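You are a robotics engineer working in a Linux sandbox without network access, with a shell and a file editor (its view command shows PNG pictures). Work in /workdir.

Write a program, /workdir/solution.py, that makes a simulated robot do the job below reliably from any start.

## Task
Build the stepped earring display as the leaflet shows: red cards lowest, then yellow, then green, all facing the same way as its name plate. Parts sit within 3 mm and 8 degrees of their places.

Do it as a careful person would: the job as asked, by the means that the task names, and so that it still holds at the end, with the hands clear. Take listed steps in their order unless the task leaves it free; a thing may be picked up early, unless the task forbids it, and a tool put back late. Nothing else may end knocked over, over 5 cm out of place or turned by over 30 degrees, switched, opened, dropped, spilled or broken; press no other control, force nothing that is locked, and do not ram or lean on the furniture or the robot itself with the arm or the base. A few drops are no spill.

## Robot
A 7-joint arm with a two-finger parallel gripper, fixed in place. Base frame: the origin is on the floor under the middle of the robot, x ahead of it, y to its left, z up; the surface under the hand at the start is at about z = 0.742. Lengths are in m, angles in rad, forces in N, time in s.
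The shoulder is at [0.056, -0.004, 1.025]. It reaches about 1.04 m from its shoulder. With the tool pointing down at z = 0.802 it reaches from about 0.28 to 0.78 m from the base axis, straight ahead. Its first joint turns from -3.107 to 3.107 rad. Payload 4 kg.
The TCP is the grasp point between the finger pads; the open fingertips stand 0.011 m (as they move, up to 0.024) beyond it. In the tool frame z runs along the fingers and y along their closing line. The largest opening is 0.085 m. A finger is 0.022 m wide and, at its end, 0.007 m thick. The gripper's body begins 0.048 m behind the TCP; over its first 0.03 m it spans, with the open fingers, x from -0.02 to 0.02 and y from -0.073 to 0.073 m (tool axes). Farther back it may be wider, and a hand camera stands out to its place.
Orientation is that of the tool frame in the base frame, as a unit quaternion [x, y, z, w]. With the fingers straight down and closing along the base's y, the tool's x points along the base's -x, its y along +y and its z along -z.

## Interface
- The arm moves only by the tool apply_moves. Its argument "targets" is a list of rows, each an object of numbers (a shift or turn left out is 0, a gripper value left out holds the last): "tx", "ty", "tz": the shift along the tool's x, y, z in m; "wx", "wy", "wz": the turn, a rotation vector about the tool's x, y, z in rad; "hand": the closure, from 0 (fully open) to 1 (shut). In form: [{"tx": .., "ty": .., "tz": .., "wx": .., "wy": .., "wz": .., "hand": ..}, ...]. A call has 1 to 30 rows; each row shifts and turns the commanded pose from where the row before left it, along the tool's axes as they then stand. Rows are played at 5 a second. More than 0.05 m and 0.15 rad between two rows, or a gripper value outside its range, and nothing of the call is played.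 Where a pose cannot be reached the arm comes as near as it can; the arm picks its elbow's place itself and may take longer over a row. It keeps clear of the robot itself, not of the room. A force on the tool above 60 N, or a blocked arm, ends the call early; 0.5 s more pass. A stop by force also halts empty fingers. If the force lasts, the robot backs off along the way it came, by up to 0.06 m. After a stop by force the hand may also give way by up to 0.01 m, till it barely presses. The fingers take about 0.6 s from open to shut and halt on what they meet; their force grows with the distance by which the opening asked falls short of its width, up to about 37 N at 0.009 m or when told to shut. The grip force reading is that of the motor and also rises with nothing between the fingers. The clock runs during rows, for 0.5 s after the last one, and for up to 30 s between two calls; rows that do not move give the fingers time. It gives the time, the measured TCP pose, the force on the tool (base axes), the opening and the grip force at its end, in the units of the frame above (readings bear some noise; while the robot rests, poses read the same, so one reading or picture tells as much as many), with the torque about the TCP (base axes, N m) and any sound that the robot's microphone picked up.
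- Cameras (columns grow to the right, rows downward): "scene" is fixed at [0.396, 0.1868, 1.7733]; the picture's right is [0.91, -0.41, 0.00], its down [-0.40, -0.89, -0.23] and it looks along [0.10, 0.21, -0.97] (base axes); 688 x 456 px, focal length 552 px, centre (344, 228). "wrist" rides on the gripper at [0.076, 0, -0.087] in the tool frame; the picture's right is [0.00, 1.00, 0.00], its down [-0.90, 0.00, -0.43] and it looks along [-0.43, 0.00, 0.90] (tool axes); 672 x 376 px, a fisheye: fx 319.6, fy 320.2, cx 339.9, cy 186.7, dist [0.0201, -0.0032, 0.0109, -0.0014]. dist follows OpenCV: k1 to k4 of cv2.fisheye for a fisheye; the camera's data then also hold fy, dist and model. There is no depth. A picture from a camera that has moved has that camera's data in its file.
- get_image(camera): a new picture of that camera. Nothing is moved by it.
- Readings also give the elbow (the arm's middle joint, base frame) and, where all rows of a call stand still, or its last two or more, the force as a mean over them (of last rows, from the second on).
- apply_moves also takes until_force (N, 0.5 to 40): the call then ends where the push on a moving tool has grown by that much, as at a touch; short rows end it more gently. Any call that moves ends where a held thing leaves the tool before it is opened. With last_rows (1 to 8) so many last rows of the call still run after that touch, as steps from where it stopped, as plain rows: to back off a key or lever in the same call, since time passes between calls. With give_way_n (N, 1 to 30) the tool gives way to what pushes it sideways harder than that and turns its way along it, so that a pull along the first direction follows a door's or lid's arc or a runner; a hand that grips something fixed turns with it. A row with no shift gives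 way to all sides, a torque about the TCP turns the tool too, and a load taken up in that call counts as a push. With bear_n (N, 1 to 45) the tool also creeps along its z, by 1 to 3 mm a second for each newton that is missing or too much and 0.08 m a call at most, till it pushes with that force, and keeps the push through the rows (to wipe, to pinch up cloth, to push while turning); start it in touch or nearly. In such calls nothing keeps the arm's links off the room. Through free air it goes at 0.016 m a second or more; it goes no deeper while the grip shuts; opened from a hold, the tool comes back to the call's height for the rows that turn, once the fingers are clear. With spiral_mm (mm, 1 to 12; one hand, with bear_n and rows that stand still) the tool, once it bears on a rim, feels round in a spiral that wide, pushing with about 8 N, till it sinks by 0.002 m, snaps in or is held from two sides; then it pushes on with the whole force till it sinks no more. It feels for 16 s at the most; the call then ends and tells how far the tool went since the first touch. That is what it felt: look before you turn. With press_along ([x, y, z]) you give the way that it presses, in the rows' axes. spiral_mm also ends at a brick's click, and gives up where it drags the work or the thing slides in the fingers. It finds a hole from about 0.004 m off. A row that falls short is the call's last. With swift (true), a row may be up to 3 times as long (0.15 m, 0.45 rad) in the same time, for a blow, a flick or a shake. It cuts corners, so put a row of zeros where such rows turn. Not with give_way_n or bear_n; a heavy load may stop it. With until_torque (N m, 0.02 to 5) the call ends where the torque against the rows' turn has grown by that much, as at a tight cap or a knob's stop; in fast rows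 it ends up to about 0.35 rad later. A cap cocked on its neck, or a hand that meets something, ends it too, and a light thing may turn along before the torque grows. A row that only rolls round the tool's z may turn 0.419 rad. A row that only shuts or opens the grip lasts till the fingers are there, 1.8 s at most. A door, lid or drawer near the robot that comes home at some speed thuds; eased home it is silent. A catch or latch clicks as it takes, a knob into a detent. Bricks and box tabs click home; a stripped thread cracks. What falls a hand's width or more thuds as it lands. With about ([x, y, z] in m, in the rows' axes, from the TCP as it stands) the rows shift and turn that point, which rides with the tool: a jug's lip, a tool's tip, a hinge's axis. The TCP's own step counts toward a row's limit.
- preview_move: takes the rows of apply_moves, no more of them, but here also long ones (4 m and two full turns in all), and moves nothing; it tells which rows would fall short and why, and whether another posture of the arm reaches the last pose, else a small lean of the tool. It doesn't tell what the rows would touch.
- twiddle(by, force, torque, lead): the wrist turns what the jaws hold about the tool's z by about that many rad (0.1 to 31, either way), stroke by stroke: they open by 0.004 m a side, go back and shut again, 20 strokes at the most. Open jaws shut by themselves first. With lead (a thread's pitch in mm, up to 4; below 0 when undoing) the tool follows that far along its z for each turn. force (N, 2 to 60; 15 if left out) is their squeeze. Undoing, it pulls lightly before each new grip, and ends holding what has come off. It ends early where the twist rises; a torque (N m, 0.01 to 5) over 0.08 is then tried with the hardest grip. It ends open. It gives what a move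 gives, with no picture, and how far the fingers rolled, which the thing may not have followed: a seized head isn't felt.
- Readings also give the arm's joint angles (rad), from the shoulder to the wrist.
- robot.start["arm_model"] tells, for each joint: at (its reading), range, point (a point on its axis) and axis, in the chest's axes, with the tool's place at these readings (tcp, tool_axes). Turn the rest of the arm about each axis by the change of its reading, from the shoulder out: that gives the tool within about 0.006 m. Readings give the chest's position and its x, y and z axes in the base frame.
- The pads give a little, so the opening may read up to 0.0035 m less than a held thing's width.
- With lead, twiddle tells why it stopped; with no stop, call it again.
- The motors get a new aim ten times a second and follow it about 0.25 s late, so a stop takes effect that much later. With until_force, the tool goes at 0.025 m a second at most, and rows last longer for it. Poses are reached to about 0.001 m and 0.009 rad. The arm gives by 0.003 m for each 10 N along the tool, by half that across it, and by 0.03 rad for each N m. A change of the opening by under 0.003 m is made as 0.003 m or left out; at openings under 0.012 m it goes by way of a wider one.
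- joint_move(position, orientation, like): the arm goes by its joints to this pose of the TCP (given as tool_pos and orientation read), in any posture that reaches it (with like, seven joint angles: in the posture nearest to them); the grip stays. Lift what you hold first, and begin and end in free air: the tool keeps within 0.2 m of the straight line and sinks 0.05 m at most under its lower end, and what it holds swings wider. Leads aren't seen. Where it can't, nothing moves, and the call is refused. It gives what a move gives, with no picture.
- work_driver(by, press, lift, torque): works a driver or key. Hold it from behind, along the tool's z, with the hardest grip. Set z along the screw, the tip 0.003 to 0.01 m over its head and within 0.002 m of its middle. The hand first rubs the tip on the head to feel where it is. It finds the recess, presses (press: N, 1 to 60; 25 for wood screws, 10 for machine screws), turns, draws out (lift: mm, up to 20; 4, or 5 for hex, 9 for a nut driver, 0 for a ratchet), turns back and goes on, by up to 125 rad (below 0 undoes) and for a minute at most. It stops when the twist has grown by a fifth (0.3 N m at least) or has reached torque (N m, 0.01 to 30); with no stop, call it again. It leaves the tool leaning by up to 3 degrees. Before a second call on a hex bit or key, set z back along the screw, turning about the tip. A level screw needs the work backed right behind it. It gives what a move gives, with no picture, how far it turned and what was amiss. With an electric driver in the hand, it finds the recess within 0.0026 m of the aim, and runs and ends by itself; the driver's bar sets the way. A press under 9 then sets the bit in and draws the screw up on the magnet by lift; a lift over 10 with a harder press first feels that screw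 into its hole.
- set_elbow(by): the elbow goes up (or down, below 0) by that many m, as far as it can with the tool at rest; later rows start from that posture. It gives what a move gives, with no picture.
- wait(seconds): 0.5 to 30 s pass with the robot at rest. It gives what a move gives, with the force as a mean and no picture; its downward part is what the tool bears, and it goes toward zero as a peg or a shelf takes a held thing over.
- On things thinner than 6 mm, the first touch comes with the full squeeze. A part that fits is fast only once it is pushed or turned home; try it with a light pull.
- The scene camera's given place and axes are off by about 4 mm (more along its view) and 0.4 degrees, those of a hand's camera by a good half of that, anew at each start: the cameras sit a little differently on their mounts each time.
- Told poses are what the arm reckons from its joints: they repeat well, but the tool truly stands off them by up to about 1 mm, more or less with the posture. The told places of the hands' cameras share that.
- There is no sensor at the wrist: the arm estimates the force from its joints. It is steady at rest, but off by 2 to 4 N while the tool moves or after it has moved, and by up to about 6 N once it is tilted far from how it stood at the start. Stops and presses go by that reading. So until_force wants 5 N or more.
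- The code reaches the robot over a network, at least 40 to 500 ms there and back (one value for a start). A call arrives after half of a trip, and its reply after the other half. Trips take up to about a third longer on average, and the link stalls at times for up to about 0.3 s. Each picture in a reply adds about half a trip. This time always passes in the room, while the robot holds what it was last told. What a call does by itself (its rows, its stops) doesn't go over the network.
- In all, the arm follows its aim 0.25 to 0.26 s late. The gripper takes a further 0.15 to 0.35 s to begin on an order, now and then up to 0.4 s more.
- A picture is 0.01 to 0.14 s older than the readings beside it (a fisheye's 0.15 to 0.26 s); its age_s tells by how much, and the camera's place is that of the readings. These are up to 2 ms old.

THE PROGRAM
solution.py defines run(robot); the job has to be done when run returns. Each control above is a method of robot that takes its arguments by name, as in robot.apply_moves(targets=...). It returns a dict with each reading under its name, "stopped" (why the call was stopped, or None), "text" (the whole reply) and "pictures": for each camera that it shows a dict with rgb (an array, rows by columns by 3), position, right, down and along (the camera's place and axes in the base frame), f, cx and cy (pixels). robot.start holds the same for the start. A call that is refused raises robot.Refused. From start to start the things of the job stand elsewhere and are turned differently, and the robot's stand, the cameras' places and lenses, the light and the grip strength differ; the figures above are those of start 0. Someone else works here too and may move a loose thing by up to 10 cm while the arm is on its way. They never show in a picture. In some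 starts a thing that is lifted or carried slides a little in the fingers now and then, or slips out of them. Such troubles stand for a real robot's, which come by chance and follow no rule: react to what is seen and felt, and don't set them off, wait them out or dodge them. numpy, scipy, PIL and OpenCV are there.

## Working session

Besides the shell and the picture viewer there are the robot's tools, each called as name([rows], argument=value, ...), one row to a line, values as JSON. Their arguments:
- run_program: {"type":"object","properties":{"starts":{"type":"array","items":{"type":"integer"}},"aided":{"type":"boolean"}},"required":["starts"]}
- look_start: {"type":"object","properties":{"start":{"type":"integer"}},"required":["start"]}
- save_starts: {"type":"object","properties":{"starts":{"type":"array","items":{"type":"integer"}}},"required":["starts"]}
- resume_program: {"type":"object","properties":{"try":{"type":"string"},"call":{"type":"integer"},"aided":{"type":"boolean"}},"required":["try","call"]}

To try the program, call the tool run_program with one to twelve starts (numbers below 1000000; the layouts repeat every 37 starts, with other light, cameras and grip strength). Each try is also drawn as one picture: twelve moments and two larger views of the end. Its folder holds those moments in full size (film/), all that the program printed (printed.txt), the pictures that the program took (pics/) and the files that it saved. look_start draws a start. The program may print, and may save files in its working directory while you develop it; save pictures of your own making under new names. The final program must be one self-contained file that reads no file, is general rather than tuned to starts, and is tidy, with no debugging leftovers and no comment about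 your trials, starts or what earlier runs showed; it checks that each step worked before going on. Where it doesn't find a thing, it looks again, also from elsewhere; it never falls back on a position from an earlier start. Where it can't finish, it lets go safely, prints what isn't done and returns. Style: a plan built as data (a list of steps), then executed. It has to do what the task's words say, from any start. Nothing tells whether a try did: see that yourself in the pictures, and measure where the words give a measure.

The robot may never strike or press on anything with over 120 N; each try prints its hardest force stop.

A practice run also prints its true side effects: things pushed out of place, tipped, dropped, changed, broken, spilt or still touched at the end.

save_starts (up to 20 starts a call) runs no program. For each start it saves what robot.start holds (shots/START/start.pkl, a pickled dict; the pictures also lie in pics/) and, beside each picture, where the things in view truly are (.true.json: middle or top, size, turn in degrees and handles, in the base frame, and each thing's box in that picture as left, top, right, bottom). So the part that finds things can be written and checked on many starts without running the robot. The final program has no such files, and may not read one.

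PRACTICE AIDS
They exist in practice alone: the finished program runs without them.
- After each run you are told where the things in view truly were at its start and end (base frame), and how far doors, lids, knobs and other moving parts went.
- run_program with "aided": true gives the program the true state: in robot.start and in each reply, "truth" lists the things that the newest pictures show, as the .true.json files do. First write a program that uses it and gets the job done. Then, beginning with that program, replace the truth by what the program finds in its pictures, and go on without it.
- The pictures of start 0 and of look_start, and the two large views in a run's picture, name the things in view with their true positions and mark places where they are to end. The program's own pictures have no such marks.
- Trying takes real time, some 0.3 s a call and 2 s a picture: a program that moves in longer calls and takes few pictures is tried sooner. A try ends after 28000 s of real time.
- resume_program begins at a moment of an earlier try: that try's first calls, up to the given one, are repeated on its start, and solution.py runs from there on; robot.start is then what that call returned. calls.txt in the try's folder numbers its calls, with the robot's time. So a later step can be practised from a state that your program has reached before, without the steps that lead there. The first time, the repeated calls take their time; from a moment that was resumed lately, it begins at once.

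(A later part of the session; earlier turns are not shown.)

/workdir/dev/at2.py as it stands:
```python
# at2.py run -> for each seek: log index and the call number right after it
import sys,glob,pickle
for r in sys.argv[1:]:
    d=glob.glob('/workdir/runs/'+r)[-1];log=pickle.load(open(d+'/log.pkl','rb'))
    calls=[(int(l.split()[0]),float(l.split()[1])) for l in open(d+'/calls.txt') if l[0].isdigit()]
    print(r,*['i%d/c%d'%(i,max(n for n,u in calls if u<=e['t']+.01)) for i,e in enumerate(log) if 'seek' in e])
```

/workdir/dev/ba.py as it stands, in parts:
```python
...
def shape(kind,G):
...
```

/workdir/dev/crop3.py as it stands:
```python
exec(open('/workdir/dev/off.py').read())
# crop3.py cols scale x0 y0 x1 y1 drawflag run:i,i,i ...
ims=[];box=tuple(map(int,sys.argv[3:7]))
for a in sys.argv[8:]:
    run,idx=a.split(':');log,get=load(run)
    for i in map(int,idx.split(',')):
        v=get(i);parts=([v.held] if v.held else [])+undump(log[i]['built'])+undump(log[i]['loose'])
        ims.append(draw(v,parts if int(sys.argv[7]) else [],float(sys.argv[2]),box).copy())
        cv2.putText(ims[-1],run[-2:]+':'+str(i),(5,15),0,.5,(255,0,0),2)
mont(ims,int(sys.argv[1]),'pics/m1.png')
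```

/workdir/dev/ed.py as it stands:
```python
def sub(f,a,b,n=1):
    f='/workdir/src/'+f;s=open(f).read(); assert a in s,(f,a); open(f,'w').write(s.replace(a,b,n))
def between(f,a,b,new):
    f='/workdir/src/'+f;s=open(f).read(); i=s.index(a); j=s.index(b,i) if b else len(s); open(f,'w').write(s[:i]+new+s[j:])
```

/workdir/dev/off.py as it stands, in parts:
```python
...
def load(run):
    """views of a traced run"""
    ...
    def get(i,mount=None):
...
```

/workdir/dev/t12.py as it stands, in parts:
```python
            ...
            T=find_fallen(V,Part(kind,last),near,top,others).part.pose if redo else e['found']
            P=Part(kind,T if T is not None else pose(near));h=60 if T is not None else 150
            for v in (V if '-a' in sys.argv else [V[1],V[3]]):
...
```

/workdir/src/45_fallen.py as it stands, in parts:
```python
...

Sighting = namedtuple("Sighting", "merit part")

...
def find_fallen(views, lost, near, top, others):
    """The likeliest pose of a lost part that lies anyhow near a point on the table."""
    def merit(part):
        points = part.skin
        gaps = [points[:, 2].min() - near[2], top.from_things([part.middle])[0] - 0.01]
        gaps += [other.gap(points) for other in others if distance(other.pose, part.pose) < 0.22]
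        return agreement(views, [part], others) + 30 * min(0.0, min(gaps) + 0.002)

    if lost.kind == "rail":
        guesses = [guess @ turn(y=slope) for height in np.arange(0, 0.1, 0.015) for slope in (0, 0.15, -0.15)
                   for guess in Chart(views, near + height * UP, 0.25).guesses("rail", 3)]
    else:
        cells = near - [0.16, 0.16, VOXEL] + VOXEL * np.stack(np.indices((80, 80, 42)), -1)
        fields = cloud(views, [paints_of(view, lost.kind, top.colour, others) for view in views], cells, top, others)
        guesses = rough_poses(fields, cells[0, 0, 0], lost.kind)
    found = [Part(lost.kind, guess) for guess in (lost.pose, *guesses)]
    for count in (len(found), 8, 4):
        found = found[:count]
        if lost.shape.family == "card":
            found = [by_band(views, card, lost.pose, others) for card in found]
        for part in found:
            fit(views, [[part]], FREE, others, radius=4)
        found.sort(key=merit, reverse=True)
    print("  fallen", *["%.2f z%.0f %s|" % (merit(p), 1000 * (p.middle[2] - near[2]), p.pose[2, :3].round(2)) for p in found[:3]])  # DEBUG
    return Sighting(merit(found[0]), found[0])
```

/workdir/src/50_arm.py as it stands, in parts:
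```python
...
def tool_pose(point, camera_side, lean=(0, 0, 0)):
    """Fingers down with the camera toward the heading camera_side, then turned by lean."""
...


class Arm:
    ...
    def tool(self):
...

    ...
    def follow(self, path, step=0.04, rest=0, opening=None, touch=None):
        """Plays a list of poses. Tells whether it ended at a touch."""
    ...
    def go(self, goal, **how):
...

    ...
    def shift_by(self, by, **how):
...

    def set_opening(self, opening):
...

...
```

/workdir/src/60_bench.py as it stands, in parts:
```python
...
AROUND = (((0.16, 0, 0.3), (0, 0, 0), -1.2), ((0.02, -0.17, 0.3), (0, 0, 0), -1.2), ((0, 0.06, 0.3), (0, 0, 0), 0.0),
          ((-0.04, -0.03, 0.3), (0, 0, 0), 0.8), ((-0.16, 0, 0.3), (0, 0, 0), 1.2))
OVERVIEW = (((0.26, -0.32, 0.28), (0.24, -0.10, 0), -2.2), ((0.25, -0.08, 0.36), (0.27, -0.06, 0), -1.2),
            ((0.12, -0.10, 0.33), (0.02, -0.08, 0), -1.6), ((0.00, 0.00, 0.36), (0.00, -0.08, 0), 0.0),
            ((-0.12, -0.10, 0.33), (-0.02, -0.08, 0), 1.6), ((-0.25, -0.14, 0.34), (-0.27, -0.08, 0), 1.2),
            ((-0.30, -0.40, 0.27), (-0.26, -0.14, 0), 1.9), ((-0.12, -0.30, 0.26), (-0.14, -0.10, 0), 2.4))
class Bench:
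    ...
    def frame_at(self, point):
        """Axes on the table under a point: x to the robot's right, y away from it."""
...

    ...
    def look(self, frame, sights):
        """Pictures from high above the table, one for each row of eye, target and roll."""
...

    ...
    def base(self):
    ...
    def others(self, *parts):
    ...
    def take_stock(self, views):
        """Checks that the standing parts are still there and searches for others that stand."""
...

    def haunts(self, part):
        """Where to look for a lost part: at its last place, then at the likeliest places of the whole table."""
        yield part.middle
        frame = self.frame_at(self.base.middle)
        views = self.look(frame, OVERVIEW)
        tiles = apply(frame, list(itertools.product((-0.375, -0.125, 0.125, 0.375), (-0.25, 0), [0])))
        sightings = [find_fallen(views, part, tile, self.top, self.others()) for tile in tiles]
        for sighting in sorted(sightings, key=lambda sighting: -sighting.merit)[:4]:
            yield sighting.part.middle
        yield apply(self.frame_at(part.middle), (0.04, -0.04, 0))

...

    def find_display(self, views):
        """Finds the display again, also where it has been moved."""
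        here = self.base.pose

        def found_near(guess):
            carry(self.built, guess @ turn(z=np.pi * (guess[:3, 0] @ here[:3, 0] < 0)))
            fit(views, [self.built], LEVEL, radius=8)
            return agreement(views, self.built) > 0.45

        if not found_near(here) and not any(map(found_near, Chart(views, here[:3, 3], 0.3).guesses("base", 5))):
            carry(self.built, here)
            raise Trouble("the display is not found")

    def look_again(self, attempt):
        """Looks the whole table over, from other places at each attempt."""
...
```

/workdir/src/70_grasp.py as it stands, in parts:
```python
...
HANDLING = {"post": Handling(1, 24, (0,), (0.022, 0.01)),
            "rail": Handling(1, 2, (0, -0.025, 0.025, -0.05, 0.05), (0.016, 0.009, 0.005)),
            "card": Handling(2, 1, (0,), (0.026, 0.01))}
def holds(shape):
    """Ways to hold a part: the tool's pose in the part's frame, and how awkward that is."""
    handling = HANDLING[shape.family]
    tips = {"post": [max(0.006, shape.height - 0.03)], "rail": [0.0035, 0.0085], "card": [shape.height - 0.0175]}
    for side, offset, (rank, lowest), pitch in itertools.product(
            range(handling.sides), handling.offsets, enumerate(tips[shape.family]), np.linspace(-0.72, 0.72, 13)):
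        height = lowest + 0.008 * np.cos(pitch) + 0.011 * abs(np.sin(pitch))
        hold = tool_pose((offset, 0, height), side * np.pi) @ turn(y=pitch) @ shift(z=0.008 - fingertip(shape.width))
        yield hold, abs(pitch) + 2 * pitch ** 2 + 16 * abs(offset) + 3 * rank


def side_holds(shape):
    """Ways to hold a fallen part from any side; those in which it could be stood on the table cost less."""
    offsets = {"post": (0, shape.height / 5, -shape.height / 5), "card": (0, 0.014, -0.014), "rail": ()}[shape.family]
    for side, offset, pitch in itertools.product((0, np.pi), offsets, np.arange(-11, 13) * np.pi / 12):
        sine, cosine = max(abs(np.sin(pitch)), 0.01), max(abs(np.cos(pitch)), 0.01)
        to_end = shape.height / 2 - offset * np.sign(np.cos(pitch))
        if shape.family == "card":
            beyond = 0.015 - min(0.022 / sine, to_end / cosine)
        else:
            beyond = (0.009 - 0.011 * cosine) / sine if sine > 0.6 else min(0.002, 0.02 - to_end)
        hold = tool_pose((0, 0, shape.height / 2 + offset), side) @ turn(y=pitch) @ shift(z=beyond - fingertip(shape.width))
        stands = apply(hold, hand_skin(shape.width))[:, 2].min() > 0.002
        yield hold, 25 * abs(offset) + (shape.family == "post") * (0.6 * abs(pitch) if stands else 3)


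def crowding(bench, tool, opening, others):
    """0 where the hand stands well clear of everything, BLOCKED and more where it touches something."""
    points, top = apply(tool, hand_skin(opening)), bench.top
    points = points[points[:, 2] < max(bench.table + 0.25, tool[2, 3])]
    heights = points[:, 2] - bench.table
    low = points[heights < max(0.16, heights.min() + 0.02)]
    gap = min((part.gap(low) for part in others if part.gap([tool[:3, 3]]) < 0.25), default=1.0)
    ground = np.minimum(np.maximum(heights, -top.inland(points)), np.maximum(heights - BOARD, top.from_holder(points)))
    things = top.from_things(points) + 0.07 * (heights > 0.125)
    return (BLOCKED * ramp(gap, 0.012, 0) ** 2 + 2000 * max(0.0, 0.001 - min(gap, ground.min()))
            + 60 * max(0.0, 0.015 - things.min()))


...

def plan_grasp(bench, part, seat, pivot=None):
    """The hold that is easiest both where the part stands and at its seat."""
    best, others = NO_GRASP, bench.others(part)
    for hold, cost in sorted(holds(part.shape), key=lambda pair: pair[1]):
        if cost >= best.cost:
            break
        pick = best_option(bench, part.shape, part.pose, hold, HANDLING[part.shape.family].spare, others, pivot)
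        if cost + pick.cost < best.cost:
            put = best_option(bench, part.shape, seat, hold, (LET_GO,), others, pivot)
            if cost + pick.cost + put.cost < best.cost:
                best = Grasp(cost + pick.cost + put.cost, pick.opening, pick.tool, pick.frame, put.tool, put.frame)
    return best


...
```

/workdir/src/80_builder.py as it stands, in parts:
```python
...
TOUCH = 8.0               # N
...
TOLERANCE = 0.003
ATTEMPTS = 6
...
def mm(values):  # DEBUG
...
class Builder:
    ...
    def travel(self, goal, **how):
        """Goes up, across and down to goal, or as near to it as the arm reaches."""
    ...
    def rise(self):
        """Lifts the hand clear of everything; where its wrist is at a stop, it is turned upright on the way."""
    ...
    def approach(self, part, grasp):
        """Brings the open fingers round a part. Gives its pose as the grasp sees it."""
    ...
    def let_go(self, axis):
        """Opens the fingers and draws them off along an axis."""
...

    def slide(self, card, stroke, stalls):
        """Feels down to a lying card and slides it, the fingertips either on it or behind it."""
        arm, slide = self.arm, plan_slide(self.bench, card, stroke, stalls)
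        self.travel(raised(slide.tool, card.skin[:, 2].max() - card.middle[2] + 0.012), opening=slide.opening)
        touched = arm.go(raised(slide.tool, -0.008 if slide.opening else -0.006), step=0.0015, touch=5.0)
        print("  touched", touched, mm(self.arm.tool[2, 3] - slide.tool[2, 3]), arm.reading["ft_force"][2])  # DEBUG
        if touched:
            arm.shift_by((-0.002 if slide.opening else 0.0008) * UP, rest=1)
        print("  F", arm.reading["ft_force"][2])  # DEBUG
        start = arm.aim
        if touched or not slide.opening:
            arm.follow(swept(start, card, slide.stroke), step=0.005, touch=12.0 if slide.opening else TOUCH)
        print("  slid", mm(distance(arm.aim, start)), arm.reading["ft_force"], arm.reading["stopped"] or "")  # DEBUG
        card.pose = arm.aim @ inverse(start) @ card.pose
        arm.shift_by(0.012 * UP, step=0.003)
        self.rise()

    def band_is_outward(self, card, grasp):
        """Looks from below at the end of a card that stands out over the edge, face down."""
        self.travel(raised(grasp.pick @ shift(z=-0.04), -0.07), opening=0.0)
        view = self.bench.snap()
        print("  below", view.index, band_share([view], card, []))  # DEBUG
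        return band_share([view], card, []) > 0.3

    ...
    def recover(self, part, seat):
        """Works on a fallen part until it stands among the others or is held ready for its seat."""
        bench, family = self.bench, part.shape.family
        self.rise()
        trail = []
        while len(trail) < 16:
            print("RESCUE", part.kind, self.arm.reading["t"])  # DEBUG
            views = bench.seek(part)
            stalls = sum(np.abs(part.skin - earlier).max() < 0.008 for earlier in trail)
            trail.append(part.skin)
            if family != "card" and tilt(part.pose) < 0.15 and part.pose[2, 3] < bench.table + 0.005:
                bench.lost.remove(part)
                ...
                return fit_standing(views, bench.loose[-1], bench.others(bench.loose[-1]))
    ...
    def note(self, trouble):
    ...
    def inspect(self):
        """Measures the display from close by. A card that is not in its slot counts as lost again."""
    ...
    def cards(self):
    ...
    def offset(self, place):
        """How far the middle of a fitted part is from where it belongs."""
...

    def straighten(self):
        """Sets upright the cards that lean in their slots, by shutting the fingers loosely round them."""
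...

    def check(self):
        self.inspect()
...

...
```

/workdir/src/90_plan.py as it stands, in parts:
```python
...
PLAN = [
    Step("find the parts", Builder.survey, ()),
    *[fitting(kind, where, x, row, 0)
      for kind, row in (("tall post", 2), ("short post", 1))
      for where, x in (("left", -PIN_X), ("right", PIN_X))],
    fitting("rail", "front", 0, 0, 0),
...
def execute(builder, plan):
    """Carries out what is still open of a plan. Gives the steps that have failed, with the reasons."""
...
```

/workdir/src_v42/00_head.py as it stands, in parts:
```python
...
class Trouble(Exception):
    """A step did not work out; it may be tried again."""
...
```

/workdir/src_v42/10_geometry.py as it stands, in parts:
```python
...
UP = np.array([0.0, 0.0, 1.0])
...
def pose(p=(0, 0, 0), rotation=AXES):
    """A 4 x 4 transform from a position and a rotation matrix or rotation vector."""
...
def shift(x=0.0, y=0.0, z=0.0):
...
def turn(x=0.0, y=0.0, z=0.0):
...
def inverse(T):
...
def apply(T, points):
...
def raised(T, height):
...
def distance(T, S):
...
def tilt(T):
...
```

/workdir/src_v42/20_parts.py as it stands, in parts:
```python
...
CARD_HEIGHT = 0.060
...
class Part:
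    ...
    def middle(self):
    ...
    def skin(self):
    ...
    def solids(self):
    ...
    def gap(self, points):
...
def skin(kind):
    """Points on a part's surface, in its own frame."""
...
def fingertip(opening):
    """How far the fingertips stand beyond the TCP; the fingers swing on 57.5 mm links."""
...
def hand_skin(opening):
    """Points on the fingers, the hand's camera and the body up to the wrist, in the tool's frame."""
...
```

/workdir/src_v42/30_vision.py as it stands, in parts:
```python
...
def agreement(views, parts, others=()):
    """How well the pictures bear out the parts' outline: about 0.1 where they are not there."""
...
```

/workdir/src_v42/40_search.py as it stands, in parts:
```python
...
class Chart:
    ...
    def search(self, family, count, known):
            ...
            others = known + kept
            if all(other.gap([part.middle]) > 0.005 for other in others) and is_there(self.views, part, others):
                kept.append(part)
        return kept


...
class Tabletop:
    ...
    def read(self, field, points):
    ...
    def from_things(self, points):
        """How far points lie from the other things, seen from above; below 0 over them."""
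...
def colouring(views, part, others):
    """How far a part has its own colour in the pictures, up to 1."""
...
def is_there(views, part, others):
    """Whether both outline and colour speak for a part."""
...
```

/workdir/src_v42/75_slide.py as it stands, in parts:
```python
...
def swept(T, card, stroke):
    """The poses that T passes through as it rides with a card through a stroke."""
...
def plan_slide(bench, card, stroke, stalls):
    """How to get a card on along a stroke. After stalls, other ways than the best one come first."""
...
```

```bash
cd /workdir && cat > /tmp/e.py <<'E'
exec(open('/workdir/dev/ed.py').read())
between('80_builder.py','    def straighten(self','    def check(','''    def set_upright(self, place, card):
        """Shuts the fingers loosely round the top of a leaning card, right over its foot."""
        seat = self.seat(card.kind, place)
        card.pose = seat @ shift(y=-0.0007 * np.sign(card.pose[:3, 2] @ seat[:3, 1]), z=0.004)
        grasp = plan_grasp(self.bench, card, card.pose, spares=(0.022,), pivot=CARD_HEIGHT - 0.011)
        if grasp.cost == np.inf:
            raise Trouble(f"a leaning {card.kind} is out of reach")
        self.approach(card, grasp)
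        self.arm.set_opening(card.shape.width + 0.001 + 0.014 * tilt(grasp.origin))
        print("  caged", mm(self.arm.opening), [p for p, _ in self.cards()].index(place), self.arm.reading["ft_force"])  # DEBUG
        self.let_go(grasp.origin[:3, 2])

    def straighten(self):
        for _ in range(ATTEMPTS):
            self.inspect()
            leaning = [(place, card) for place, card in self.cards()
                       if tilt(card.pose) > 0.07 or tilt(card.pose) > 0.03 and self.offset(place) > 0.7 * TOLERANCE]
            if not leaning:
                return
            for place, card in leaning:
                try:
                    self.set_upright(place, card)
                except Trouble as trouble:
                    self.note(trouble)
                    self.rise()

''')
sub('70_grasp.py','def plan_grasp(bench, part, seat, pivot=None):','def plan_grasp(bench, part, seat, spares=None, pivot=None):')
sub('70_grasp.py','hold, HANDLING[part.shape.family].spare, others, pivot)','hold, spares or HANDLING[part.shape.family].spare, others, pivot)')
E
python /tmp/e.py; cat > dev/show.sh <<'E'
#!/bin/bash
# show.sh run pattern n : compact output from the first line matching pattern
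grep -v -E "^  (display|part|stock|dragged)|^CHECK" /workdir/runs/$1/out.txt | sed -E 's/^(  fallen[^|]*)\|.*/\1/; /^  fallen -?0\.[0-2]/d; s/^(  down [^]]*\]).*/\1/; s/^RESCUE ([a-z]+( [a-z]+)?) [0-9.]+$/R/; s/^(  slide.*held [0-9]+) \[.*\]/\1/' | tr -s ' ' | cut -c1-110 | awk '/^ /{printf "%s;",$0;next}{printf "\n%s",$0}' | grep -E "^(R|Not)" | cut -c1-${4:-330} | tail -n +${2:-1} | head -${3:-14}
E
chmod +x dev/show.sh; dev/show.sh 043_start118 1 22; python dev/at2.py '043*118'
```

```text
Noticed: the part has slipped out of the fingers. PLACED 48 [ 0.1 -0.6 -0. 0. 0. -0.4] 0.12 0.10; take cost 3.5 pitch -0 lean 0.0 0.0; shut 26.0 [-0.2, 0.3, 0.2]; slide 0.0 0.87 0.87 held 51 0.89 26.0 ; slide 0.0 0.84 0.84 held 52 0.84 26.0 ; slide 0.0 0.85 0.85 held 53 0.86 26.0 ; down [-0.1 -0.5 0.9 1.6 0. 0.4]; PLACED 55 [ 0.
Noticed: the part has slipped out of the fingers. PLACED 87 [ -0.1 -2.7 -0.1 114.8 0. -1.2] 0.15 -0.02; take cost 0.0 pitch -0 lean 0.2 0.0; shut 2.4 [-0.4, 0.2, 1.7]; down [-0.3 0.5 8.6 3.5 1.2 0.1]; down [-0.4 0.5 9.2 -4.6 -0.8 4.4]; down [ 0.2 -0.4 19.8 -2.9 0.1 2.8]; SLID by touch 9.1; down [ 0.4 0. -0.3 -10.1 0.8 5.1]; PLAC
Noticed: the fingers have met something beside the green card. PLACED 107 [ 0.4 -2.7 -0.3 113.9 -0.2 -7.8] 0.12 -0.38; take cost 18.0 pitch -0 lean 2.4 0.0;
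Noticed: the fingers have met something beside the green card. PLACED 117 [ 0.2 -3. 0.3 145.1 -0.4 -2.3] -0.07 -0.41; take cost 15.0 pitch 0 lean 3.9 0.0;
Noticed: the fingers have met something beside the green card. PLACED 127 [ -0.1 -1.6 -0.2 103.9 -0. -3.9] 0.10 -0.41; take cost 14.0 pitch 0 lean 5.0 0.0;
Noticed: the fingers have met something beside the green card. PLACED 137 [ 0.2 -1.1 0.2 98.4 0.4 -0.3] -0.10 -0.35; take cost 12.4 pitch -0 lean 5.9 0.0;
Noticed: the arm fell short of its goal. PLACED 146 [ -0.2 -2.1 -0.1 117.5 -0. -2.1] 0.01 -0.47; take cost 12.6 pitch -0 lean 7.0 0.1;
Noticed: the fingers have met something beside the green card.
Noticed: 6 attempts have failed.
Noticed: the fingers have met something beside the red card.
Noticed: a yellow card is off its place, a green card is missing.
Noticed: the arm fell short of its goal. PLACED 214 [ -0.1 -3.1 -0.3 111.6 -0.3 -6.7] 0.13 -0.41;
R fallen 0.80 z46 [-0.01 0.17 0.98]; found 219 [483.9 450.5 787.6]; direct 19.1 side 14.0; route 80 of 80 cost 174.95 [ 54. -522. 0.]; push 0.3 [ 29.6 -40.3 0. ] lean 0.00; touched False -6.7 1.8; F 1.8; slid 50.0 [-0.1, 0.5, 0.2] ;
R fallen 0.76 z39 [-0.97 0.23 -0. ]; found 224 [513.8 408.2 779.8]; direct 22.0 side 19.5; route 94 of 94 cost 179.33 [ 24. -480. -1570.8];
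Noticed: the fingers cannot get at the fallen green card. PLACED 232 [ 0.2 -3.6 0.5 143.4 -0.5 -3.1] -0.09 -0.47;
R fallen 0.74 z39 [-0.97 0.23 0. ]; found 237 [514.1 408.1 779.7]; direct 22.3 side 19.5; route 94 of 94 cost 180.07 [ 24. -474. -1570.8];
Noticed: the fingers cannot get at the fallen green card. PLACED 245 [ 0.1 -2.7 -0.3 102.6 0.1 -6.8] 0.11 -0.33;
R fallen 0.74 z38 [-0.97 0.23 -0. ]; found 250 [513.9 408.1 779.6]; direct 22.3 side 19.6; route 94 of 94 cost 179.50 [ 24. -474. -1570.8];
Noticed: the fingers cannot get at the fallen green card. PLACED 258 [ -0.5 -2.4 -0.2 102.5 -0.4 -2. ] -0.11 -0.39;
R fallen 0.76 z38 [-0.97 0.23 -0. ]; found 263 [514.1 408.1 779.4]; direct 21.8 side 19.9; route 94 of 94 cost 178.29 [ 24. -474. -1570.8];
Noticed: the fingers cannot get at the fallen green card. PLACED 271 [ -0.5 -3. -0.1 122.4 0. -5.4] 0.04 -0.44;
R fallen 0.72 z38 [-0.97 0.23 -0. ]; found 276 [514.1 407.9 779.4]; direct 21.9 side 19.9; route 94 of 94 cost 179.48 [ 24. -474. -1570.8];
043*118 i219/c636 i224/c653 i237/c685 i250/c717 i263/c749 i276/c781 i293/c854 i306/c886 i319/c918 i332/c950 i345/c982 i358/c1014
```

```bash
cd /workdir && sed -i 's/h=60 if T is not None/h=int(os.environ.get("H",60)) if T is not None/' dev/t12.py; H=110 python dev/t12.py -a '043*118:219,224'; grep -n -A22 "^green card \[0.06" runs/043_start118/out.txt | head -8 | cut -c1-100
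```

```text
127:green card [0.06 0.06 0.08] 569.2
128- take cost 17.2 pitch -0 lean 0.0 0.0
129-  part 98 [ 0.2 -2.2  0.1  0.   0.   3.9] 0.79
130-  part 99 [ 0.1 -0.1 -0.  -0.   0.  -4.2] 0.50
131-Noticed: the fingers have met something beside the green card.
132- PLACED 107 [  0.4  -2.7  -0.3 113.9  -0.2  -7.8] 0.12 -0.38
133-  stock 7  []
134- take cost 18.0 pitch -0 lean 2.4 0.0
```

View /workdir/pics/m1.png

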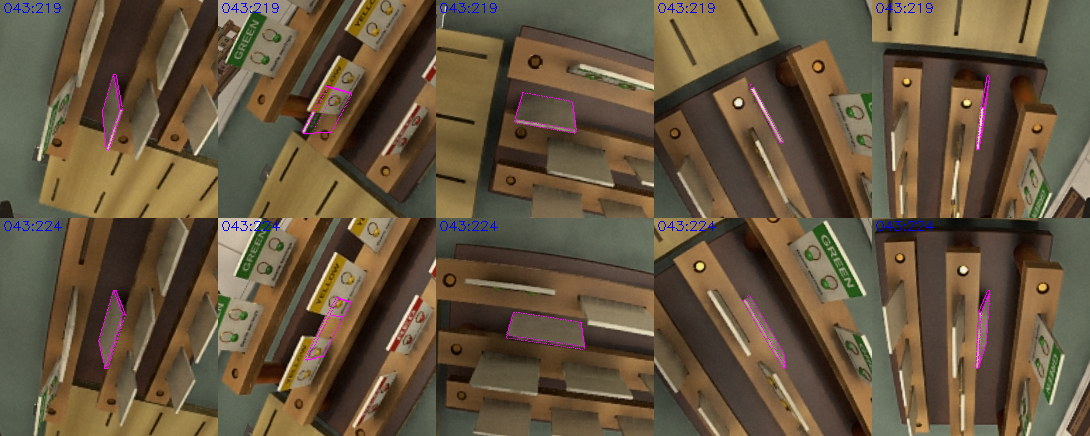

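```bash
cd /workdir && dev/show.sh 043_start119 1 11 300; echo; dev/show.sh 043_start139 1 30 250; dev/show.sh 043_start117 1 6 250
```

```text
Noticed: the part has slipped out of the fingers. PLACED 131 [ 0. 2.5 -0.1 -141. -0.8 -6.6] 0.14 -0.16;
R fallen 0.82 z3 [-0. 1. -0.05]; found 136 [ 58.1 396.3 741.3]; direct 15.5 side inf; route 28 of 77 cost 1.69 [168. -96. 0.]; press 0.8 [168. -96. 0.] lean 0.25; touched True 2.5 2.7; F 2.5; slid 193.7 [-1.4, 0.3, -0.6] ;
R fallen 0.57 z25 [ 0.96 -0.27 -0.05]; found 141 [363.3 367.4 763.4]; direct 20.5 side 1.8; shut 0.0 [-1.0, -2.5, 0.7];
Noticed: the fingers have missed the red card. PLACED 149 [ 0.1 -2.6 1.1 97.2 -0.2 3.1] 0.20 0.00;
R fallen 0.42 z34 [ 1. -0.01 -0.01]; found 154 [374.8 361.4 772.5]; direct 20.1 side 0.9; shut 0.0 [-0.7, -1.5, -0.9];
Noticed: the fingers have missed the red card. PLACED 162 [ 0.4 1.6 1.4 -89.2 -0.5 -0.6] 0.18 0.00;
R fallen 0.42 z41 [0.99 0.01 0.1 ]; fallen 0.86 z3 [-0.01 1. -0.06]; fallen 0.35 z32 [ 0.09 -0.3 -0.95]; fallen 0.86 z3 [-0.01 1. -0.06]; fallen 0.49 z82 [ 0.04 -0.1 -0.99]; fallen 0.68 z82 [-0. 0.13 -0.99]; fallen 0.34 z149 [ 0.96 0.23 -0.14]; fallen 0.76 z131 [ 0.9 0.37 -0.23]; fallen 0.87 z3 [-0.
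R fallen 0.90 z1 [ 0. 1. -0.]; found 185 [132.9 353.8 740.1]; direct 34.5 side inf; route 19 of 65 cost 0.55 [114. -72. 0.]; press 0.8 [114. -72. 0.] lean 0.25; touched True -0.8 0.4; F 4.4; slid 134.4 [-4.2, 1.4, 2.2] ;
R fallen 0.92 z2 [-0. 1. -0.]; found 190 [243.6 282.5 740.4]; direct 43.9 side inf; route 46 of 46 cost 0.38 [ 276. -240. 0.]; press 0.8 [ 276. -240. 0.] lean 0.25; touched True -1.1 -0.2; F 3.9; slid 366.1 [-5.0, 1.7, 3.5] ;
R fallen 0.93 z2 [ 0. 1. -0.01]; found 195 [509.5 48.2 740.6]; direct 42.6 side inf; edge 3 [ 0. -0.7 0. -0. -0. 1.5] 0.8658777687489185; at edge -23.4 [ -30.8 -35.4 -164.6]; press 0.8 [ -30.8 -35.4 -164.6] lean 0.00; touched True -0.8 0.7; F 3.5; slid 46.6 [0.1, 1.1, 3.1] ;
R fallen 0.90 z2 [-0.01 1. -0.01]; found 200 [479.5 13.5 740.7]; direct 0.7 side inf; edge 3 [-0. 0.1 0. 0. -0. -1.1] 0.8239067935265444; at edge 22.6 [ -0.6 -0.6 -10.5]; grasp 0.7; below 201 0.9345683370317731; shut 2.3 [-4.6, -1.5, 0.5]; down [-0.6 0.4 0.9 -1.2 8.1 -2.2]; PLACED 206 [ 0.3 0. 0.2 -

Noticed: the part has slipped out of the fingers. PLACED 37 [ 1.8 -0.3 0. 0. 0. 0. ] -0.04 0.00;
R fallen 0.64 z27 [0.68 0.73 0.01]; found 42 [655.2 376.1 760.3]; direct 23.6 side 4.4; shut 21.5 [0.8, 0.2, -1.8]; slide 0.0 0.53 0.53 held 43 0.53 21.5 ; set down [581.2 86.8 759.4] [ 0. 0. -1.] [1. 0. 0.]; touched 0.4;
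R fallen 0.67 z11 [ 1. 0. -0.02]; found 48 [587.5 87.2 743.8]; direct 8.1 side 0.6; shut 21.8 [0.9, 0.3, -0.9]; slide 0.0 0.28 0.28 held 49 0.54 21.8 ; set down [621.2 46.8 764. ] [ 0.71 0. -0.71] [-0. -0. 1.];
Noticed: the part has slipped out of the fingers. PLACED 57 [ 0.6 1.3 -0. -0. -0. -0. ] -0.02 -0.07;
R fallen 0.43 z13 [ 0.03 0.97 -0.25]; fallen 0.63 z11 [-0.89 -0.45 -0.01]; fallen 0.66 z11 [ 0.63 0.78 -0.01]; found 75 [703.2 85.6 744.3]; direct 9.3 side 2.5; shut 21.5 [-0.1, -1.0, -0.9]; slide 0.0 0.61 0.61 held 76 0.63 21.5 ; set down [661.2 46.
R fallen 0.82 z15 [ 0. -0. 1.]; found 81 [662.2 29.1 748.3]; take cost 0.5 pitch 0 lean 0.0 0.0; shut 21.5 [-0.2, -0.5, -3.1]; slide 0.0 0.53 0.53 held 84 0.55 21.5 ; slide 0.0 0.49 0.49 held 85 0.50 21.5 ; slide 0.0 0.49 0.49 held 86 0.49 21.5 ; dow
Noticed: the part has slipped out of the fingers. PLACED 139 [ -0.7 1.8 -0.2 -93.7 -0.2 -6.6] 0.27 -0.08;
R fallen 0.89 z17 [-0.01 1. -0.01]; found 144 [280.2 512.1 750.2]; direct 96.1 side inf; route 38 of 86 cost 1.61 [ 168. -222. -261.8]; press 0.0 [ 72.4 -95.7 -112.8] lean 0.00; touched True -0.2 -0.7; F 1.8; slid 120.4 [-0.4, 0.4, -0.6] ;
R fallen 0.89 z10 [-0.41 0.91 -0.01]; found 149 [354.7 416.6 743.1]; direct 90.5 side inf; route 69 of 69 cost 0.58 [ 228. -414. 0.]; push 0.0 [ 23.8 -32.2 0. ] lean 0.00; touched True -4.0 -1.8; F -2.5; slid 39.8 [0.0, 0.9, -2.7] ;
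R fallen 0.81 z3 [-0.16 0.99 -0. ]; found 154 [359. 411.1 736.2]; direct 110.6 side inf; route 68 of 68 cost 0.73 [ 228. -408. 0.]; push 0.3 [-40.5 -29.3 -0. ] lean 0.35; touched False -5.2 -1.9; F -1.9; slid 50.2 [0.4, 0.3, -2.0] ;
R fallen 0.88 z1 [-0.01 1. -0.01]; found 159 [323. 381.5 734.3]; direct 59.5 side inf; route 63 of 63 cost 0.57 [ 264. -378. 0.]; press 0.4 [ 264. -378. 0.] lean 0.00; touched True -0.5 -0.9; F 2.5; slid 459.2 [-2.0, 2.0, 2.7] ;
R fallen 0.92 z1 [-0. 1. -0.01]; found 164 [580.3 11.9 734.3]; direct 43.2 side inf; edge 3 [-0. 0.3 -0. 0. -0. -6.5] 0.8567253286245847; at edge -27.3 [-40.1 -31.3 -46.9]; press 0.5 [-40.1 -31.3 -46.9] lean 0.00; touched True -0.6 -1.4; F 1.3; slid 
R fallen 0.91 z1 [-0.01 1. -0.01]; found 169 [541.5 -18.4 734.3]; direct 0.0 side inf; edge 3 [-0. -0.1 -0. 0. -0. -0.7] 0.6155272624195222; at edge 21.9 [-1.3 -1. -5.8]; grasp 0.0; below 170 0.854213512901749; shut 2.3 [-0.1, 0.5, -0.7]; down [ 0. -
Noticed: the part has slipped out of the fingers. PLACED 195 [-0.9 -0.2 -1.5 8.6 0.1 -0.3] 0.19 0.24;
R fallen 0.90 z10 [-0.07 0.96 -0.26]; found 200 [341.8 391.1 743.4]; direct 123.7 side inf; route 70 of 70 cost 0.60 [ 246. -390. -1309.]; push 0.6 [ 23. -32.8 0. ] lean 0.00; touched True -2.2 -2.3; F -3.0; slid 39.7 [0.4, 0.1, -3.7] ;
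R fallen 0.93 z9 [-0.06 0.97 -0.22]; found 205 [344.7 386.5 742.5]; direct 108.9 side inf; route 69 of 69 cost 0.54 [ 240. -384. -1309.]; push 0.3 [-40.9 -28.8 -0. ] lean 0.00; touched False -5.7 -2.2; F -2.2; slid 49.8 [1.9, 0.0, -3.2] ;
R fallen 0.92 z1 [ 0. 1. -0.]; found 210 [344.7 384.9 734. ]; direct 117.9 side inf; route 69 of 69 cost 0.58 [ 240. -384. -1309.]; press 0.2 [ 240. -384. -1309.] lean 0.00; touched True 0.2 -1.5; F 1.9; slid 454.3 [0.0, 1.9, 3.7] ;
R fallen 0.92 z1 [-0. 1. -0.01]; found 215 [584.5 8.4 734.1]; direct 44.1 side inf; edge 3 [ 0. 0.3 -0. -0. -0. 0.3] 0.8359331079923021; at edge -28.3 [-41.1 -31.6 -2.1]; press 0.5 [-41.1 -31.6 -2.1] lean 0.00; touched True -0.3 -1.7; F 1.2; slid 51.
R fallen 0.91 z1 [-0.01 1. -0.01]; found 220 [544. -21.7 734.2]; direct 0.3 side inf; edge 3 [-0. -0.3 -0. 0. 0. -1. ] 0.6042177460476212; at edge 21.8 [-1.3 -1. -5.6]; grasp 0.3; below 221 0.952632474047797; shut 2.3 [0.9, -0.5, -1.4]; down [ 0.3 -0
Noticed: the part has slipped out of the fingers. PLACED 238 [ -1.1 2.4 0.5 -103.8 -0.3 -3.4] 0.33 0.48; take cost 1.3 pitch 14 lean 0.3 0.2; shut 2.3 [-0.9, -1.7, -1.9]; down [-0. -0.2 1.2 2. 3.6 -0. ]; PLACED 245 [ -0.4 -0.4 0.1 -14. -0.1 -3.5] 0.8
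Noticed: the arm fell short of its goal. PLACED 254 [ -0.8 2.2 0. -107.9 0.1 -3.1] 0.20 0.11; take cost 20.7 pitch -21 lean 1.4 0.2;
Noticed: the arm fell short of its goal. PLACED 263 [ -0.5 1.7 0.2 -114.8 0.2 -0.3] 0.09 -0.12;
R fallen 0.83 z18 [ 0.02 -1. -0.02]; found 268 [401. 529.7 750.9]; direct inf side inf; route 25 of 100 cost 1.50 [ -12. -150. 0.]; press 0.6 [ -9.6 -119.6 0. ] lean 0.00; touched True -1.3 -2.9; F -0.8; slid 120.3 [-1.2, -0.7, -3.6] ;
R fallen 0.86 z11 [-0.41 -0.91 0.03]; found 273 [396.3 449. 744. ]; direct inf side inf; route 9 of 86 cost 0.78 [-12. -54. 0.]; push 0.0 [ 24. -32. 0.] lean 0.00; touched True -4.7 -2.1; F -3.2; slid 40.1 [0.1, -0.6, -2.8] ;
R fallen 0.80 z3 [ 0.01 -1. -0. ]; found 278 [401. 442.6 735.7]; direct inf side inf; route 5 of 85 cost 0.83 [-12. -30. 0.]; press 0.9 [-12. -30. 0.] lean 0.25; touched True -1.9 -2.5; F 0.2; slid 31.8 [-0.9, 0.1, -0.4] ;
R fallen 0.89 z1 [-0.01 -1. 0. ]; found 283 [390. 416.2 734.4]; direct inf side inf; route 81 of 81 cost 0.61 [ 198. -414. 3141.6]; press 3.1 [ 198. -414. 3141.6] lean 0.50; touched True -0.6 -2.0; F 0.9; slid 432.8 [0.1, -0.1, 1.2] ;
R fallen 0.90 z1 [ 0.01 -1. -0.01]; found 288 [581.8 1.6 734.3]; direct 43.6 side inf; edge 3 [ 0. 0.3 -0. -0. -0. 1.5] 0.8556102075859499; at edge -22.1 [-36.2 -27.7 15. ]; press 0.5 [-36.2 -27.7 15. ] lean 0.00; touched True -0.6 -2.5; F 0.3; slid 
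R fallen 0.89 z1 [ 0.01 -1. -0.03]; found 293 [546.7 -25.7 733.9]; direct 0.1 side inf; edge 3 [ 0. -0.2 -0. 0. -0. -0.7] 0.6282325332978136; at edge 22.3 [-1. -0.7 -2.5]; grasp 0.1; shut 2.3 [-0.5, -2.1, -2.3]; down [ 0.1 -0.6 9.8 2.2 -0.8 2.7]; dow
Noticed: the part has slipped out of the fingers. PLACED 56 [ 0.5 0.2 0. -0. 0. -3.3] 0.08 0.10; take cost 0.2 pitch 7 lean 0.0 0.0; shut 25.9 [-0.7, -1.8, 0.8]; slide 1.4 0.65 0.66 held 59 0.77 25.9 ; slide 0.0 0.73 0.73 held 60 0.78 25.9 ; slide 0.
Noticed: the part has slipped out of the fingers. PLACED 103 [-0.4 -2.3 0.6 96.1 -0.2 6.2] 0.19 0.03;
R fallen 0.88 z2 [-0.01 -1. -0.01]; found 108 [476.1 305.6 742.5]; direct 98.7 side inf; route 9 of 95 cost 0.66 [ -6. -42. -523.6]; press 0.1 [ -6. -42. -523.6] lean 0.00; touched True -0.4 2.2; F 4.7; slid 42.7 [-0.2, 2.5, 4.4] ;
R fallen 0.91 z2 [-0.01 -1. 0. ]; found 113 [468. 274.2 742.8]; direct 96.0 side inf; route 89 of 89 cost 0.56 [ 24. -492. -1832.6]; press 0.3 [ 24. -492. -1832.6] lean 0.00; touched True -0.6 0.7; F 3.8; slid 492.9 [0.4, 2.6, 7.1] ;
R fallen 0.91 z2 [ 0. -1. -0.01]; found 118 [ 493.2 -215.3 742.6]; direct 42.5 side inf; edge 3 [-0. -1.9 -0. 0. -0. -3.3] 0.8291813576351729; at edge -30.2 [-51.8 -14.1 -92.8]; press 0.7 [-51.8 -14.1 -92.8] lean 0.00; touched True -0.3 0.7; F 4.0; s
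R fallen 0.90 z1 [ 0.01 -1. -0.02]; found 123 [ 443.3 -229. 742.5]; direct 0.2 side inf; edge 3 [-0. -0.2 -0. -0. -0. -0.9] 0.5976346380935131; at edge 21.4 [ -2. -0.5 -10.1]; grasp 0.2; shut 2.2 [-1.0, 1.7, -0.4]; down [ 0. -0.4 0.8 -1.8 -1.7 -0.8];
```

```bash
cd /workdir && grep -A26 "PLACED 238" runs/043_start139/out.txt | grep -v display | cut -c1-90; cat > dev/short.py <<'E'
# lists calls that ended near joint limits
import sys,glob,pickle,numpy as np
for d in sorted(sum((glob.glob('/workdir/runs/'+a) for a in sys.argv[1:]),[])):
    for n,name,k,o in pickle.load(open(d+'/calls.pkl','rb')):
        q=np.array(o.get('joint angles',np.ones(7)))
        if abs(q[1])>2.15 or q[3]<.08 or q[3]>2.48 or abs(q[5])>2.0 or abs(q[6])>3 or abs(q[4])>3 or abs(q[2])>3: print(d[-3:],n,o['t'],len(k.get('targets',())),np.round(o['tool_pos'],3),q.round(2))
E
python dev/short.py '043*' | head -30; python dev/crop3.py 3 0.7 0 0 672 376 1 '043*139:236,239,255'
```

```text
 PLACED 238 [  -1.1    2.4    0.5 -103.8   -0.3   -3.4] 0.33 0.48
  stock 5  []
 take cost 1.3 pitch 14 lean 0.3 0.2
  part 239 [ 0.3 -0.1 -0.1 -0.  -0.  -1.6] 0.81
  part 240 [-0.2 -0.1 -0.3 -0.   0.  -5.9] 0.76
  shut 2.3 [-0.9, -1.7, -1.9]
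  down [-0.  -0.2  1.2  2.   3.6 -0. ] [-0.2, -1.9, -1.7] [0.24, 0.01, 0.15]
 PLACED 245 [ -0.4  -0.4   0.1 -14.   -0.1  -3.5] 0.81 0.76
yellow card [0.06 0.   0.05] 1929.2
 take cost 20.0 pitch -14 lean 1.2 0.2
  part 246 [  1.8   0.6  -0.   -0.   -0.  -74.8] 0.31
Noticed: the arm fell short of its goal.
 PLACED 254 [  -0.8    2.2    0.  -107.9    0.1   -3.1] 0.20 0.11
  stock 4  []
 take cost 20.7 pitch -21 lean 1.4 0.2
  part 255 [  3.1   0.9  -0.   -0.    0.  -53. ] 0.35
Noticed: the arm fell short of its goal.
 PLACED 263 [  -0.5    1.7    0.2 -114.8    0.2   -0.3] 0.09 -0.12
  stock 3 RESCUE missing ['yellow card']
RESCUE yellow card 2073.9
  fallen 0.83 z18 [ 0.02 -1.   -0.02]| 0.61 z13 [0.05 0.95 0.31]| 0.47 z22 [-0.03 -0.91  0
  found 268 [401.  529.7 750.9]
  direct inf side inf
  route 25 of 100 cost 1.50 [ -12. -150.    0.]
  press 0.6 [  -9.6 -119.6    0. ] lean 0.00
```

View /workdir/pics/m1.png

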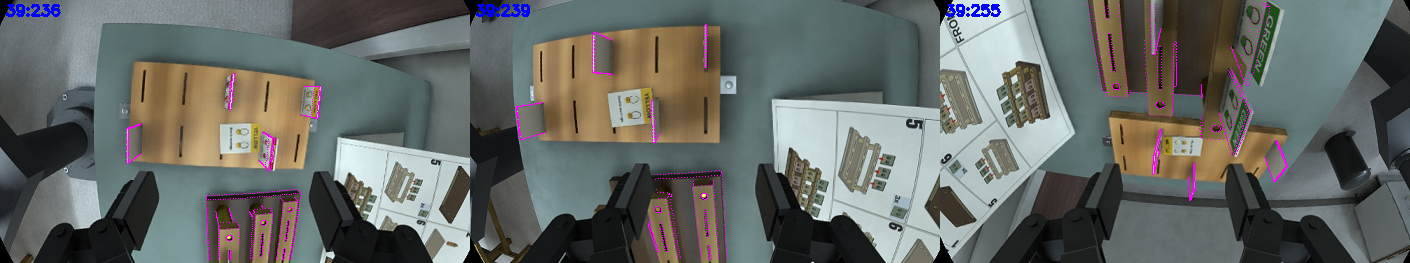

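```bash
cd /workdir && grep -h "take cost" runs/01[678]_*/out.txt runs/043*/out.txt | awk '{c=$3-0.7*($7+$8); if(c>2.5) printf "%.1f ",c}'; echo; awk '$5>1929 && $5<1960' runs/043_start139/moves.txt | cut -c1-140; python - <<'E'
import pickle
for n,name,k,o in pickle.load(open('/workdir/runs/043_start139/calls.pkl','rb')):
    if 1929<o.get('t',0)<1950: print(n,[ (a,str(b)[:200]) for a,b in o.items() if a not in('t','tool_pos','orientation','ft_force','moment','opening','grasp_force','joint angles','elbow','chest position','chest axes','text','stopped')])
E
```

```text
3.7 3.4 5.5 3.0 9.6 10.9 3.8 2.6 3.7 3.3 2.5 3.3 2.6 5.6 6.5 3.0 2.7 2.8 2.7 2.8 3.4 2.8 4.1 2.6 3.3 3.2 2.5 2.5 3.0 3.8 3.4 3.3 3.3 4.6 3.7 3.7 3.5 17.2 16.3 12.3 10.5 8.3 7.6 6.9 2.7 4.3 3.2 19.0 19.6 
726 apply_moves 7 t 1929.2 [469.  414.3 925.1] q [ 1.02  0.78  0.22  1.13  0.09  1.29 -1.73] F [0.7, -1.9, -3.2] op 0.0601 
728 apply_moves 8 t 1932.9 [505.3 431.1 924.2] q [ 0.64  0.85 -0.01  0.97 -0.24  1.35 -1.36] F [-1.2, 0.0, -3.6] op 0.0601 
730 apply_moves 10 t 1936.8 [525.6 417.2 854.8] q [ 0.62  0.93  0.01  1.03 -0.26  1.22 -1.36] F [-0.3, -2.3, 23.7] op 0.0632 
731 apply_moves 8 t 1939.3 [522.7 413.7 966.2] q [ 0.61  0.82  0.01  0.9  -0.25  1.44 -1.4 ] F [-0.6, -1.0, -3.9] op 0.0601 
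732 apply_moves 7 t 1941.6 [523.3 413.7 992.6] q [ 0.73  0.82  0.02  0.78 -0.02  1.54 -1.09] F [0.3, -1.8, -2.7] op 0.0601 
733 apply_moves 3 t 1943.5 [523.3 413.6 992.5] q [ 0.73  0.82  0.02  0.78 -0.02  1.54 -1.09] F [0.3, -1.8, -2.8] op 0.0846 
734 apply_moves 26 t 1949.6 [539.9  90.5 962.4] q [ 0.3   0.29  0.33  1.92 -0.56  0.66 -1.8 ] F [-0.4, -0.9, -3.1] op 0.0846 
736 apply_moves 12 t 1953.4 [635.4 202.5 986.2] q [ 0.62  0.69  0.28  1.11  0.11  1.24 -1.39] F [0.6, -1.6, -2.8] op 0.0846 
738 apply_moves 8 t 1956.3 [530.3 327.2 979.1] q [ 0.67  0.68  0.18  1.1  -0.16  1.37 -1.63] F [-0.4, -0.5, -4.4] op 0.0846 
726 [('mean force', '[0.37, -1.81, -3.24]'), ("joints allow a turn about the tool's z of", '[1.92, -5.236]')]
728 [('mean force', '[-1.14, 0.31, -3.25]'), ("joints allow a turn about the tool's z of", '[1.92, -4.887]')]
730 [('mean force', '[-0.46, -2.23, 23.71]'), ("joints allow a turn about the tool's z of", '[1.92, -5.061]')]
731 [("joints allow a turn about the tool's z of", '[1.745, -4.887]')]
732 [('mean force', '[0.47, -1.86, -2.97]'), ("joints allow a turn about the tool's z of", '[2.094, -4.538]')]
733 [('mean force', '[0.32, -1.75, -2.79]'), ("joints allow a turn about the tool's z of", '[2.094, -4.538]')]
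734 [('mean force', '[-0.53, -1.0, -3.1]'), ("joints allow a turn about the tool's z of", '[1.745, -6.283]')]
```

```bash
cd /workdir && cat > /tmp/e.py <<'E'
exec(open('/workdir/dev/ed.py').read())
sub('40_search.py','''            if all(other.gap([part.middle]) > 0.005 for other in others) and is_there(self.views, part, others):
''','''            apart = all(other.gap([part.middle]) > 0.005 and other.gap(part.skin) > -0.0035 for other in others)
            if apart and is_there(self.views, part, others):
''')
sub('70_grasp.py','''    tips = {"post": [max(0.006, shape.height - 0.03)], "rail": [0.0035, 0.0085], "card": [shape.height - 0.0175]}
''','''    tips = {"post": [max(0.006, shape.height - 0.03)], "rail": [0.0035, 0.0085], "card": [0.0425, 0.051]}
''')
between('70_grasp.py','def side_holds','def crowding','''def side_holds(shape):
    """Ways to hold a fallen part from any side; those in which a post could be stood up cost less."""
    if shape.family == "card":
        grips = itertools.product((0, 0.014, -0.014), (0.015, 0.008))
    else:
        grips = itertools.product((0, shape.height / 5, -shape.height / 5), [0.009] * (shape.family == "post"))
    for side, (offset, bite), pitch in itertools.product((0, np.pi), grips, np.arange(-11, 13) * np.pi / 12):
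        sine, cosine = max(abs(np.sin(pitch)), 0.01), max(abs(np.cos(pitch)), 0.01)
        to_end = shape.height / 2 - offset * np.sign(np.cos(pitch))
        if shape.family == "card":
            beyond = bite - min(0.022 / sine, to_end / cosine)
        else:
            beyond = (bite - 0.011 * cosine) / sine if sine > 0.6 else min(0.002, 0.02 - to_end)
        hold = tool_pose((0, 0, shape.height / 2 + offset), side) @ turn(y=pitch)
        hold = hold @ shift(z=beyond - fingertip(shape.width))
        if shape.family == "card":
            cost = 1.5 * (bite < 0.01)
        else:
            cost = 0.6 * abs(pitch) if apply(hold, hand_skin(shape.width))[:, 2].min() > 0.002 else 3
        yield hold, cost + 25 * abs(offset)


''')
sub('45_fallen.py','''        gaps += [other.gap(points) for other in others if distance(other.pose, part.pose) < 0.22]
        return agreement(views, [part], others) + 30 * min(0.0, min(gaps) + 0.002)
''','''        close = [other for other in others if distance(other.pose, part.pose) < 0.22]
        gaps += [other.gap(points) for other in close]
        doubled = [np.mean(other.shape.solids[0].gap(apply(inverse(other.pose), points)) < 0.003)
                   for other in close if other.shape.family == "card"]
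        return agreement(views, [part], others) + 30 * min(0.0, min(gaps) + 0.002) - sum(doubled) ** 2
''')
between('60_bench.py','    def haunts(self','    def find_display','''    def haunts(self, part, earlier):
        """Where to look for a lost part: at its last places, then at the likeliest ones of the whole table."""
        yield from (part.middle, *earlier)
        frame = self.frame_at(self.base.middle)
        views = self.look(frame, OVERVIEW)
        tiles = apply(frame, list(itertools.product((-0.375, -0.125, 0.125, 0.375), (-0.25, 0), [0])))
        sightings = [find_fallen(views, part, tile, self.top, self.others()) for tile in tiles]
        for sighting in sorted(sightings, key=lambda sighting: -sighting.merit)[:4]:
            yield sighting.part.middle
        yield apply(self.frame_at(part.middle), (0.04, -0.04, 0))

    def seek(self, part, earlier=()):
        """Finds out how a lost part lies. Gives the pictures of it."""
        sightings = []
        for place in self.haunts(part, earlier):
            frame = self.frame_at(place) @ shift(y=np.clip(self.top.from_things([place])[0] - 0.07, -0.15, 0))
            sightings.append(find_fallen(self.look(frame, AROUND), part, frame[:3, 3], self.top, self.others()))
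            if sightings[-1].merit > (0.5 if part.shape.family == "post" else 0.66):
                break
        merit, found, views = max(sightings, key=lambda sighting: sighting.merit)
        if merit < 0.42:
            raise Trouble(f"a fallen {part.kind} is not found")
        print("  found", views[-1].index, mm(found.middle))  # DEBUG
        part.pose = found.pose
        if part.shape.family == "post":
            part.pose = part.pose @ turn(z=np.arctan2(part.pose[2, 1], part.pose[2, 0]))
        return views

''')
sub('45_fallen.py','"merit part")','"merit part views")')
sub('45_fallen.py','found[0])\n\n','found[0], views)\n\n')
sub('80_builder.py','views = bench.seek(part)','views = bench.seek(part, [points.mean(0) for points in trail[-1:]])')
between('80_builder.py','    def slide(self','    def band_is_outward','''    def bear_down(self, tool):
        """Lowers the fingertips to about a pose, until they bear lightly on something. Tells whether they do."""
        arm = self.arm
        for _ in range(3):
            if not arm.go(raised(tool, -0.008), step=0.0015, touch=5.0):
                return False
            at_touch = arm.reading["ft_force"][2]
            print("  touched", mm(arm.tool[2, 3] - tool[2, 3]), at_touch, end="")  # DEBUG
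            arm.shift_by(-0.002 * UP, rest=1)
            print(" F", arm.reading["ft_force"][2])  # DEBUG
            if arm.reading["ft_force"][2] > at_touch + 1:
                break
        return True

    def slide(self, card, stroke, stalls):
        """Slides a lying card, the fingertips either on it or behind it."""
        arm, slide = self.arm, plan_slide(self.bench, card, stroke, stalls)
        self.travel(raised(slide.tool, card.skin[:, 2].max() - card.middle[2] + 0.012), opening=slide.opening)
        if not slide.opening and arm.go(raised(slide.tool, -0.006), step=0.0015, touch=5.0):
            arm.shift_by(0.0008 * UP, rest=1)
        if not slide.opening or self.bear_down(slide.tool):
            start = arm.aim
            arm.follow(swept(start, card, slide.stroke), step=0.005, touch=12.0 if slide.opening else TOUCH)
            print("  slid", mm(distance(arm.aim, start)), "stopped" * bool(arm.reading["stopped"]))  # DEBUG
            card.pose = arm.aim @ inverse(start) @ card.pose
        arm.shift_by(0.012 * UP, step=0.003)
        self.rise()

''')
E
python /tmp/e.py; grep -n "Sighting(" src/45_fallen.py; python dev/at.py '043*118' | cut -c1-600; python dev/at.py '043*128' | tail -c 200;  python - <<'E'
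import pickle,glob
for r in ('128','135','140'):
    d='/workdir/runs/043_start'+r;log=pickle.load(open(d+'/log.pkl','rb'));print(r,len(log)-1,open(d+'/calls.txt').read().splitlines()[-1][:40])
E
```

```text
128:    return Sighting(merit(found[0]), found[0], views)
043*118 ta c22/i11 ta c43/i18 sh c63/i25 sh c83/i32 ra c103/i39 ra c150/i56 ra c171/i63 gr c193/i70 gr c213/i77 gr c273/i98 ye c405/i149 ye c427/i156 ye c451/i163 re c474/i170 re c499/i178 re c522/i185 gr c601/i206 gr c843/i289
043*128 ta c22/i11 ta c42/i18 sh c64/i25 sh c84/i32 ra c104/i39 ra c126/i46 ra c148/i53 gr c170/i60 gr c190/i67 gr c210/i74 ye c230/i81 ye c250/i88 ye c272/i95 re c293/i102 re c314/i109 re c334/i116
128 148 451 990.8 s apply_moves
135 156 474 931.7 s apply_moves
140 165 499 988.5 s apply_moves
```

```bash
cd /workdir && cat > /tmp/e.py <<'E'
exec(open('/workdir/dev/ed.py').read())
between('40_search.py','''            others = known + kept
''','''                kept.append(part)''','''            if is_there(self.views, part, known + kept):
''')
between('40_search.py','def is_there','def plate_contrast','''def is_there(views, part, others):
    """Whether there is room for a part, and both outline and colour speak for it."""
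    least = {"base": 0.4, "rail": 0.68, "post": 0.48, "card": 0.42}[part.shape.family]
    return (all(other.gap([part.middle]) > 0.005 and other.gap(part.skin) > -0.0035 for other in others)
            and agreement(views, [part], others) > least and colouring(views, part, others) > 0.4)


''')
E
python /tmp/e.py; cat > dev/b7.py <<'E'
def body(B):
    b,arm=B.bench,B.arm
    if b.loose:
        B.rise();b.take_stock(b.look_again(0))
        s=[s for s in PLAN if s.arguments and s.arguments[1] not in B.fitted][:1]
    else: s=PLAN[-2:]
    print('Not done',execute(B,s))
E
python dev/mk.py dev/b7.py '043*118:98' '043*128:148' '043*135:156' '043*119:236'; tail -1 runs/043_start119/calls.txt
```

```text
713 1926.3 s apply_moves
```

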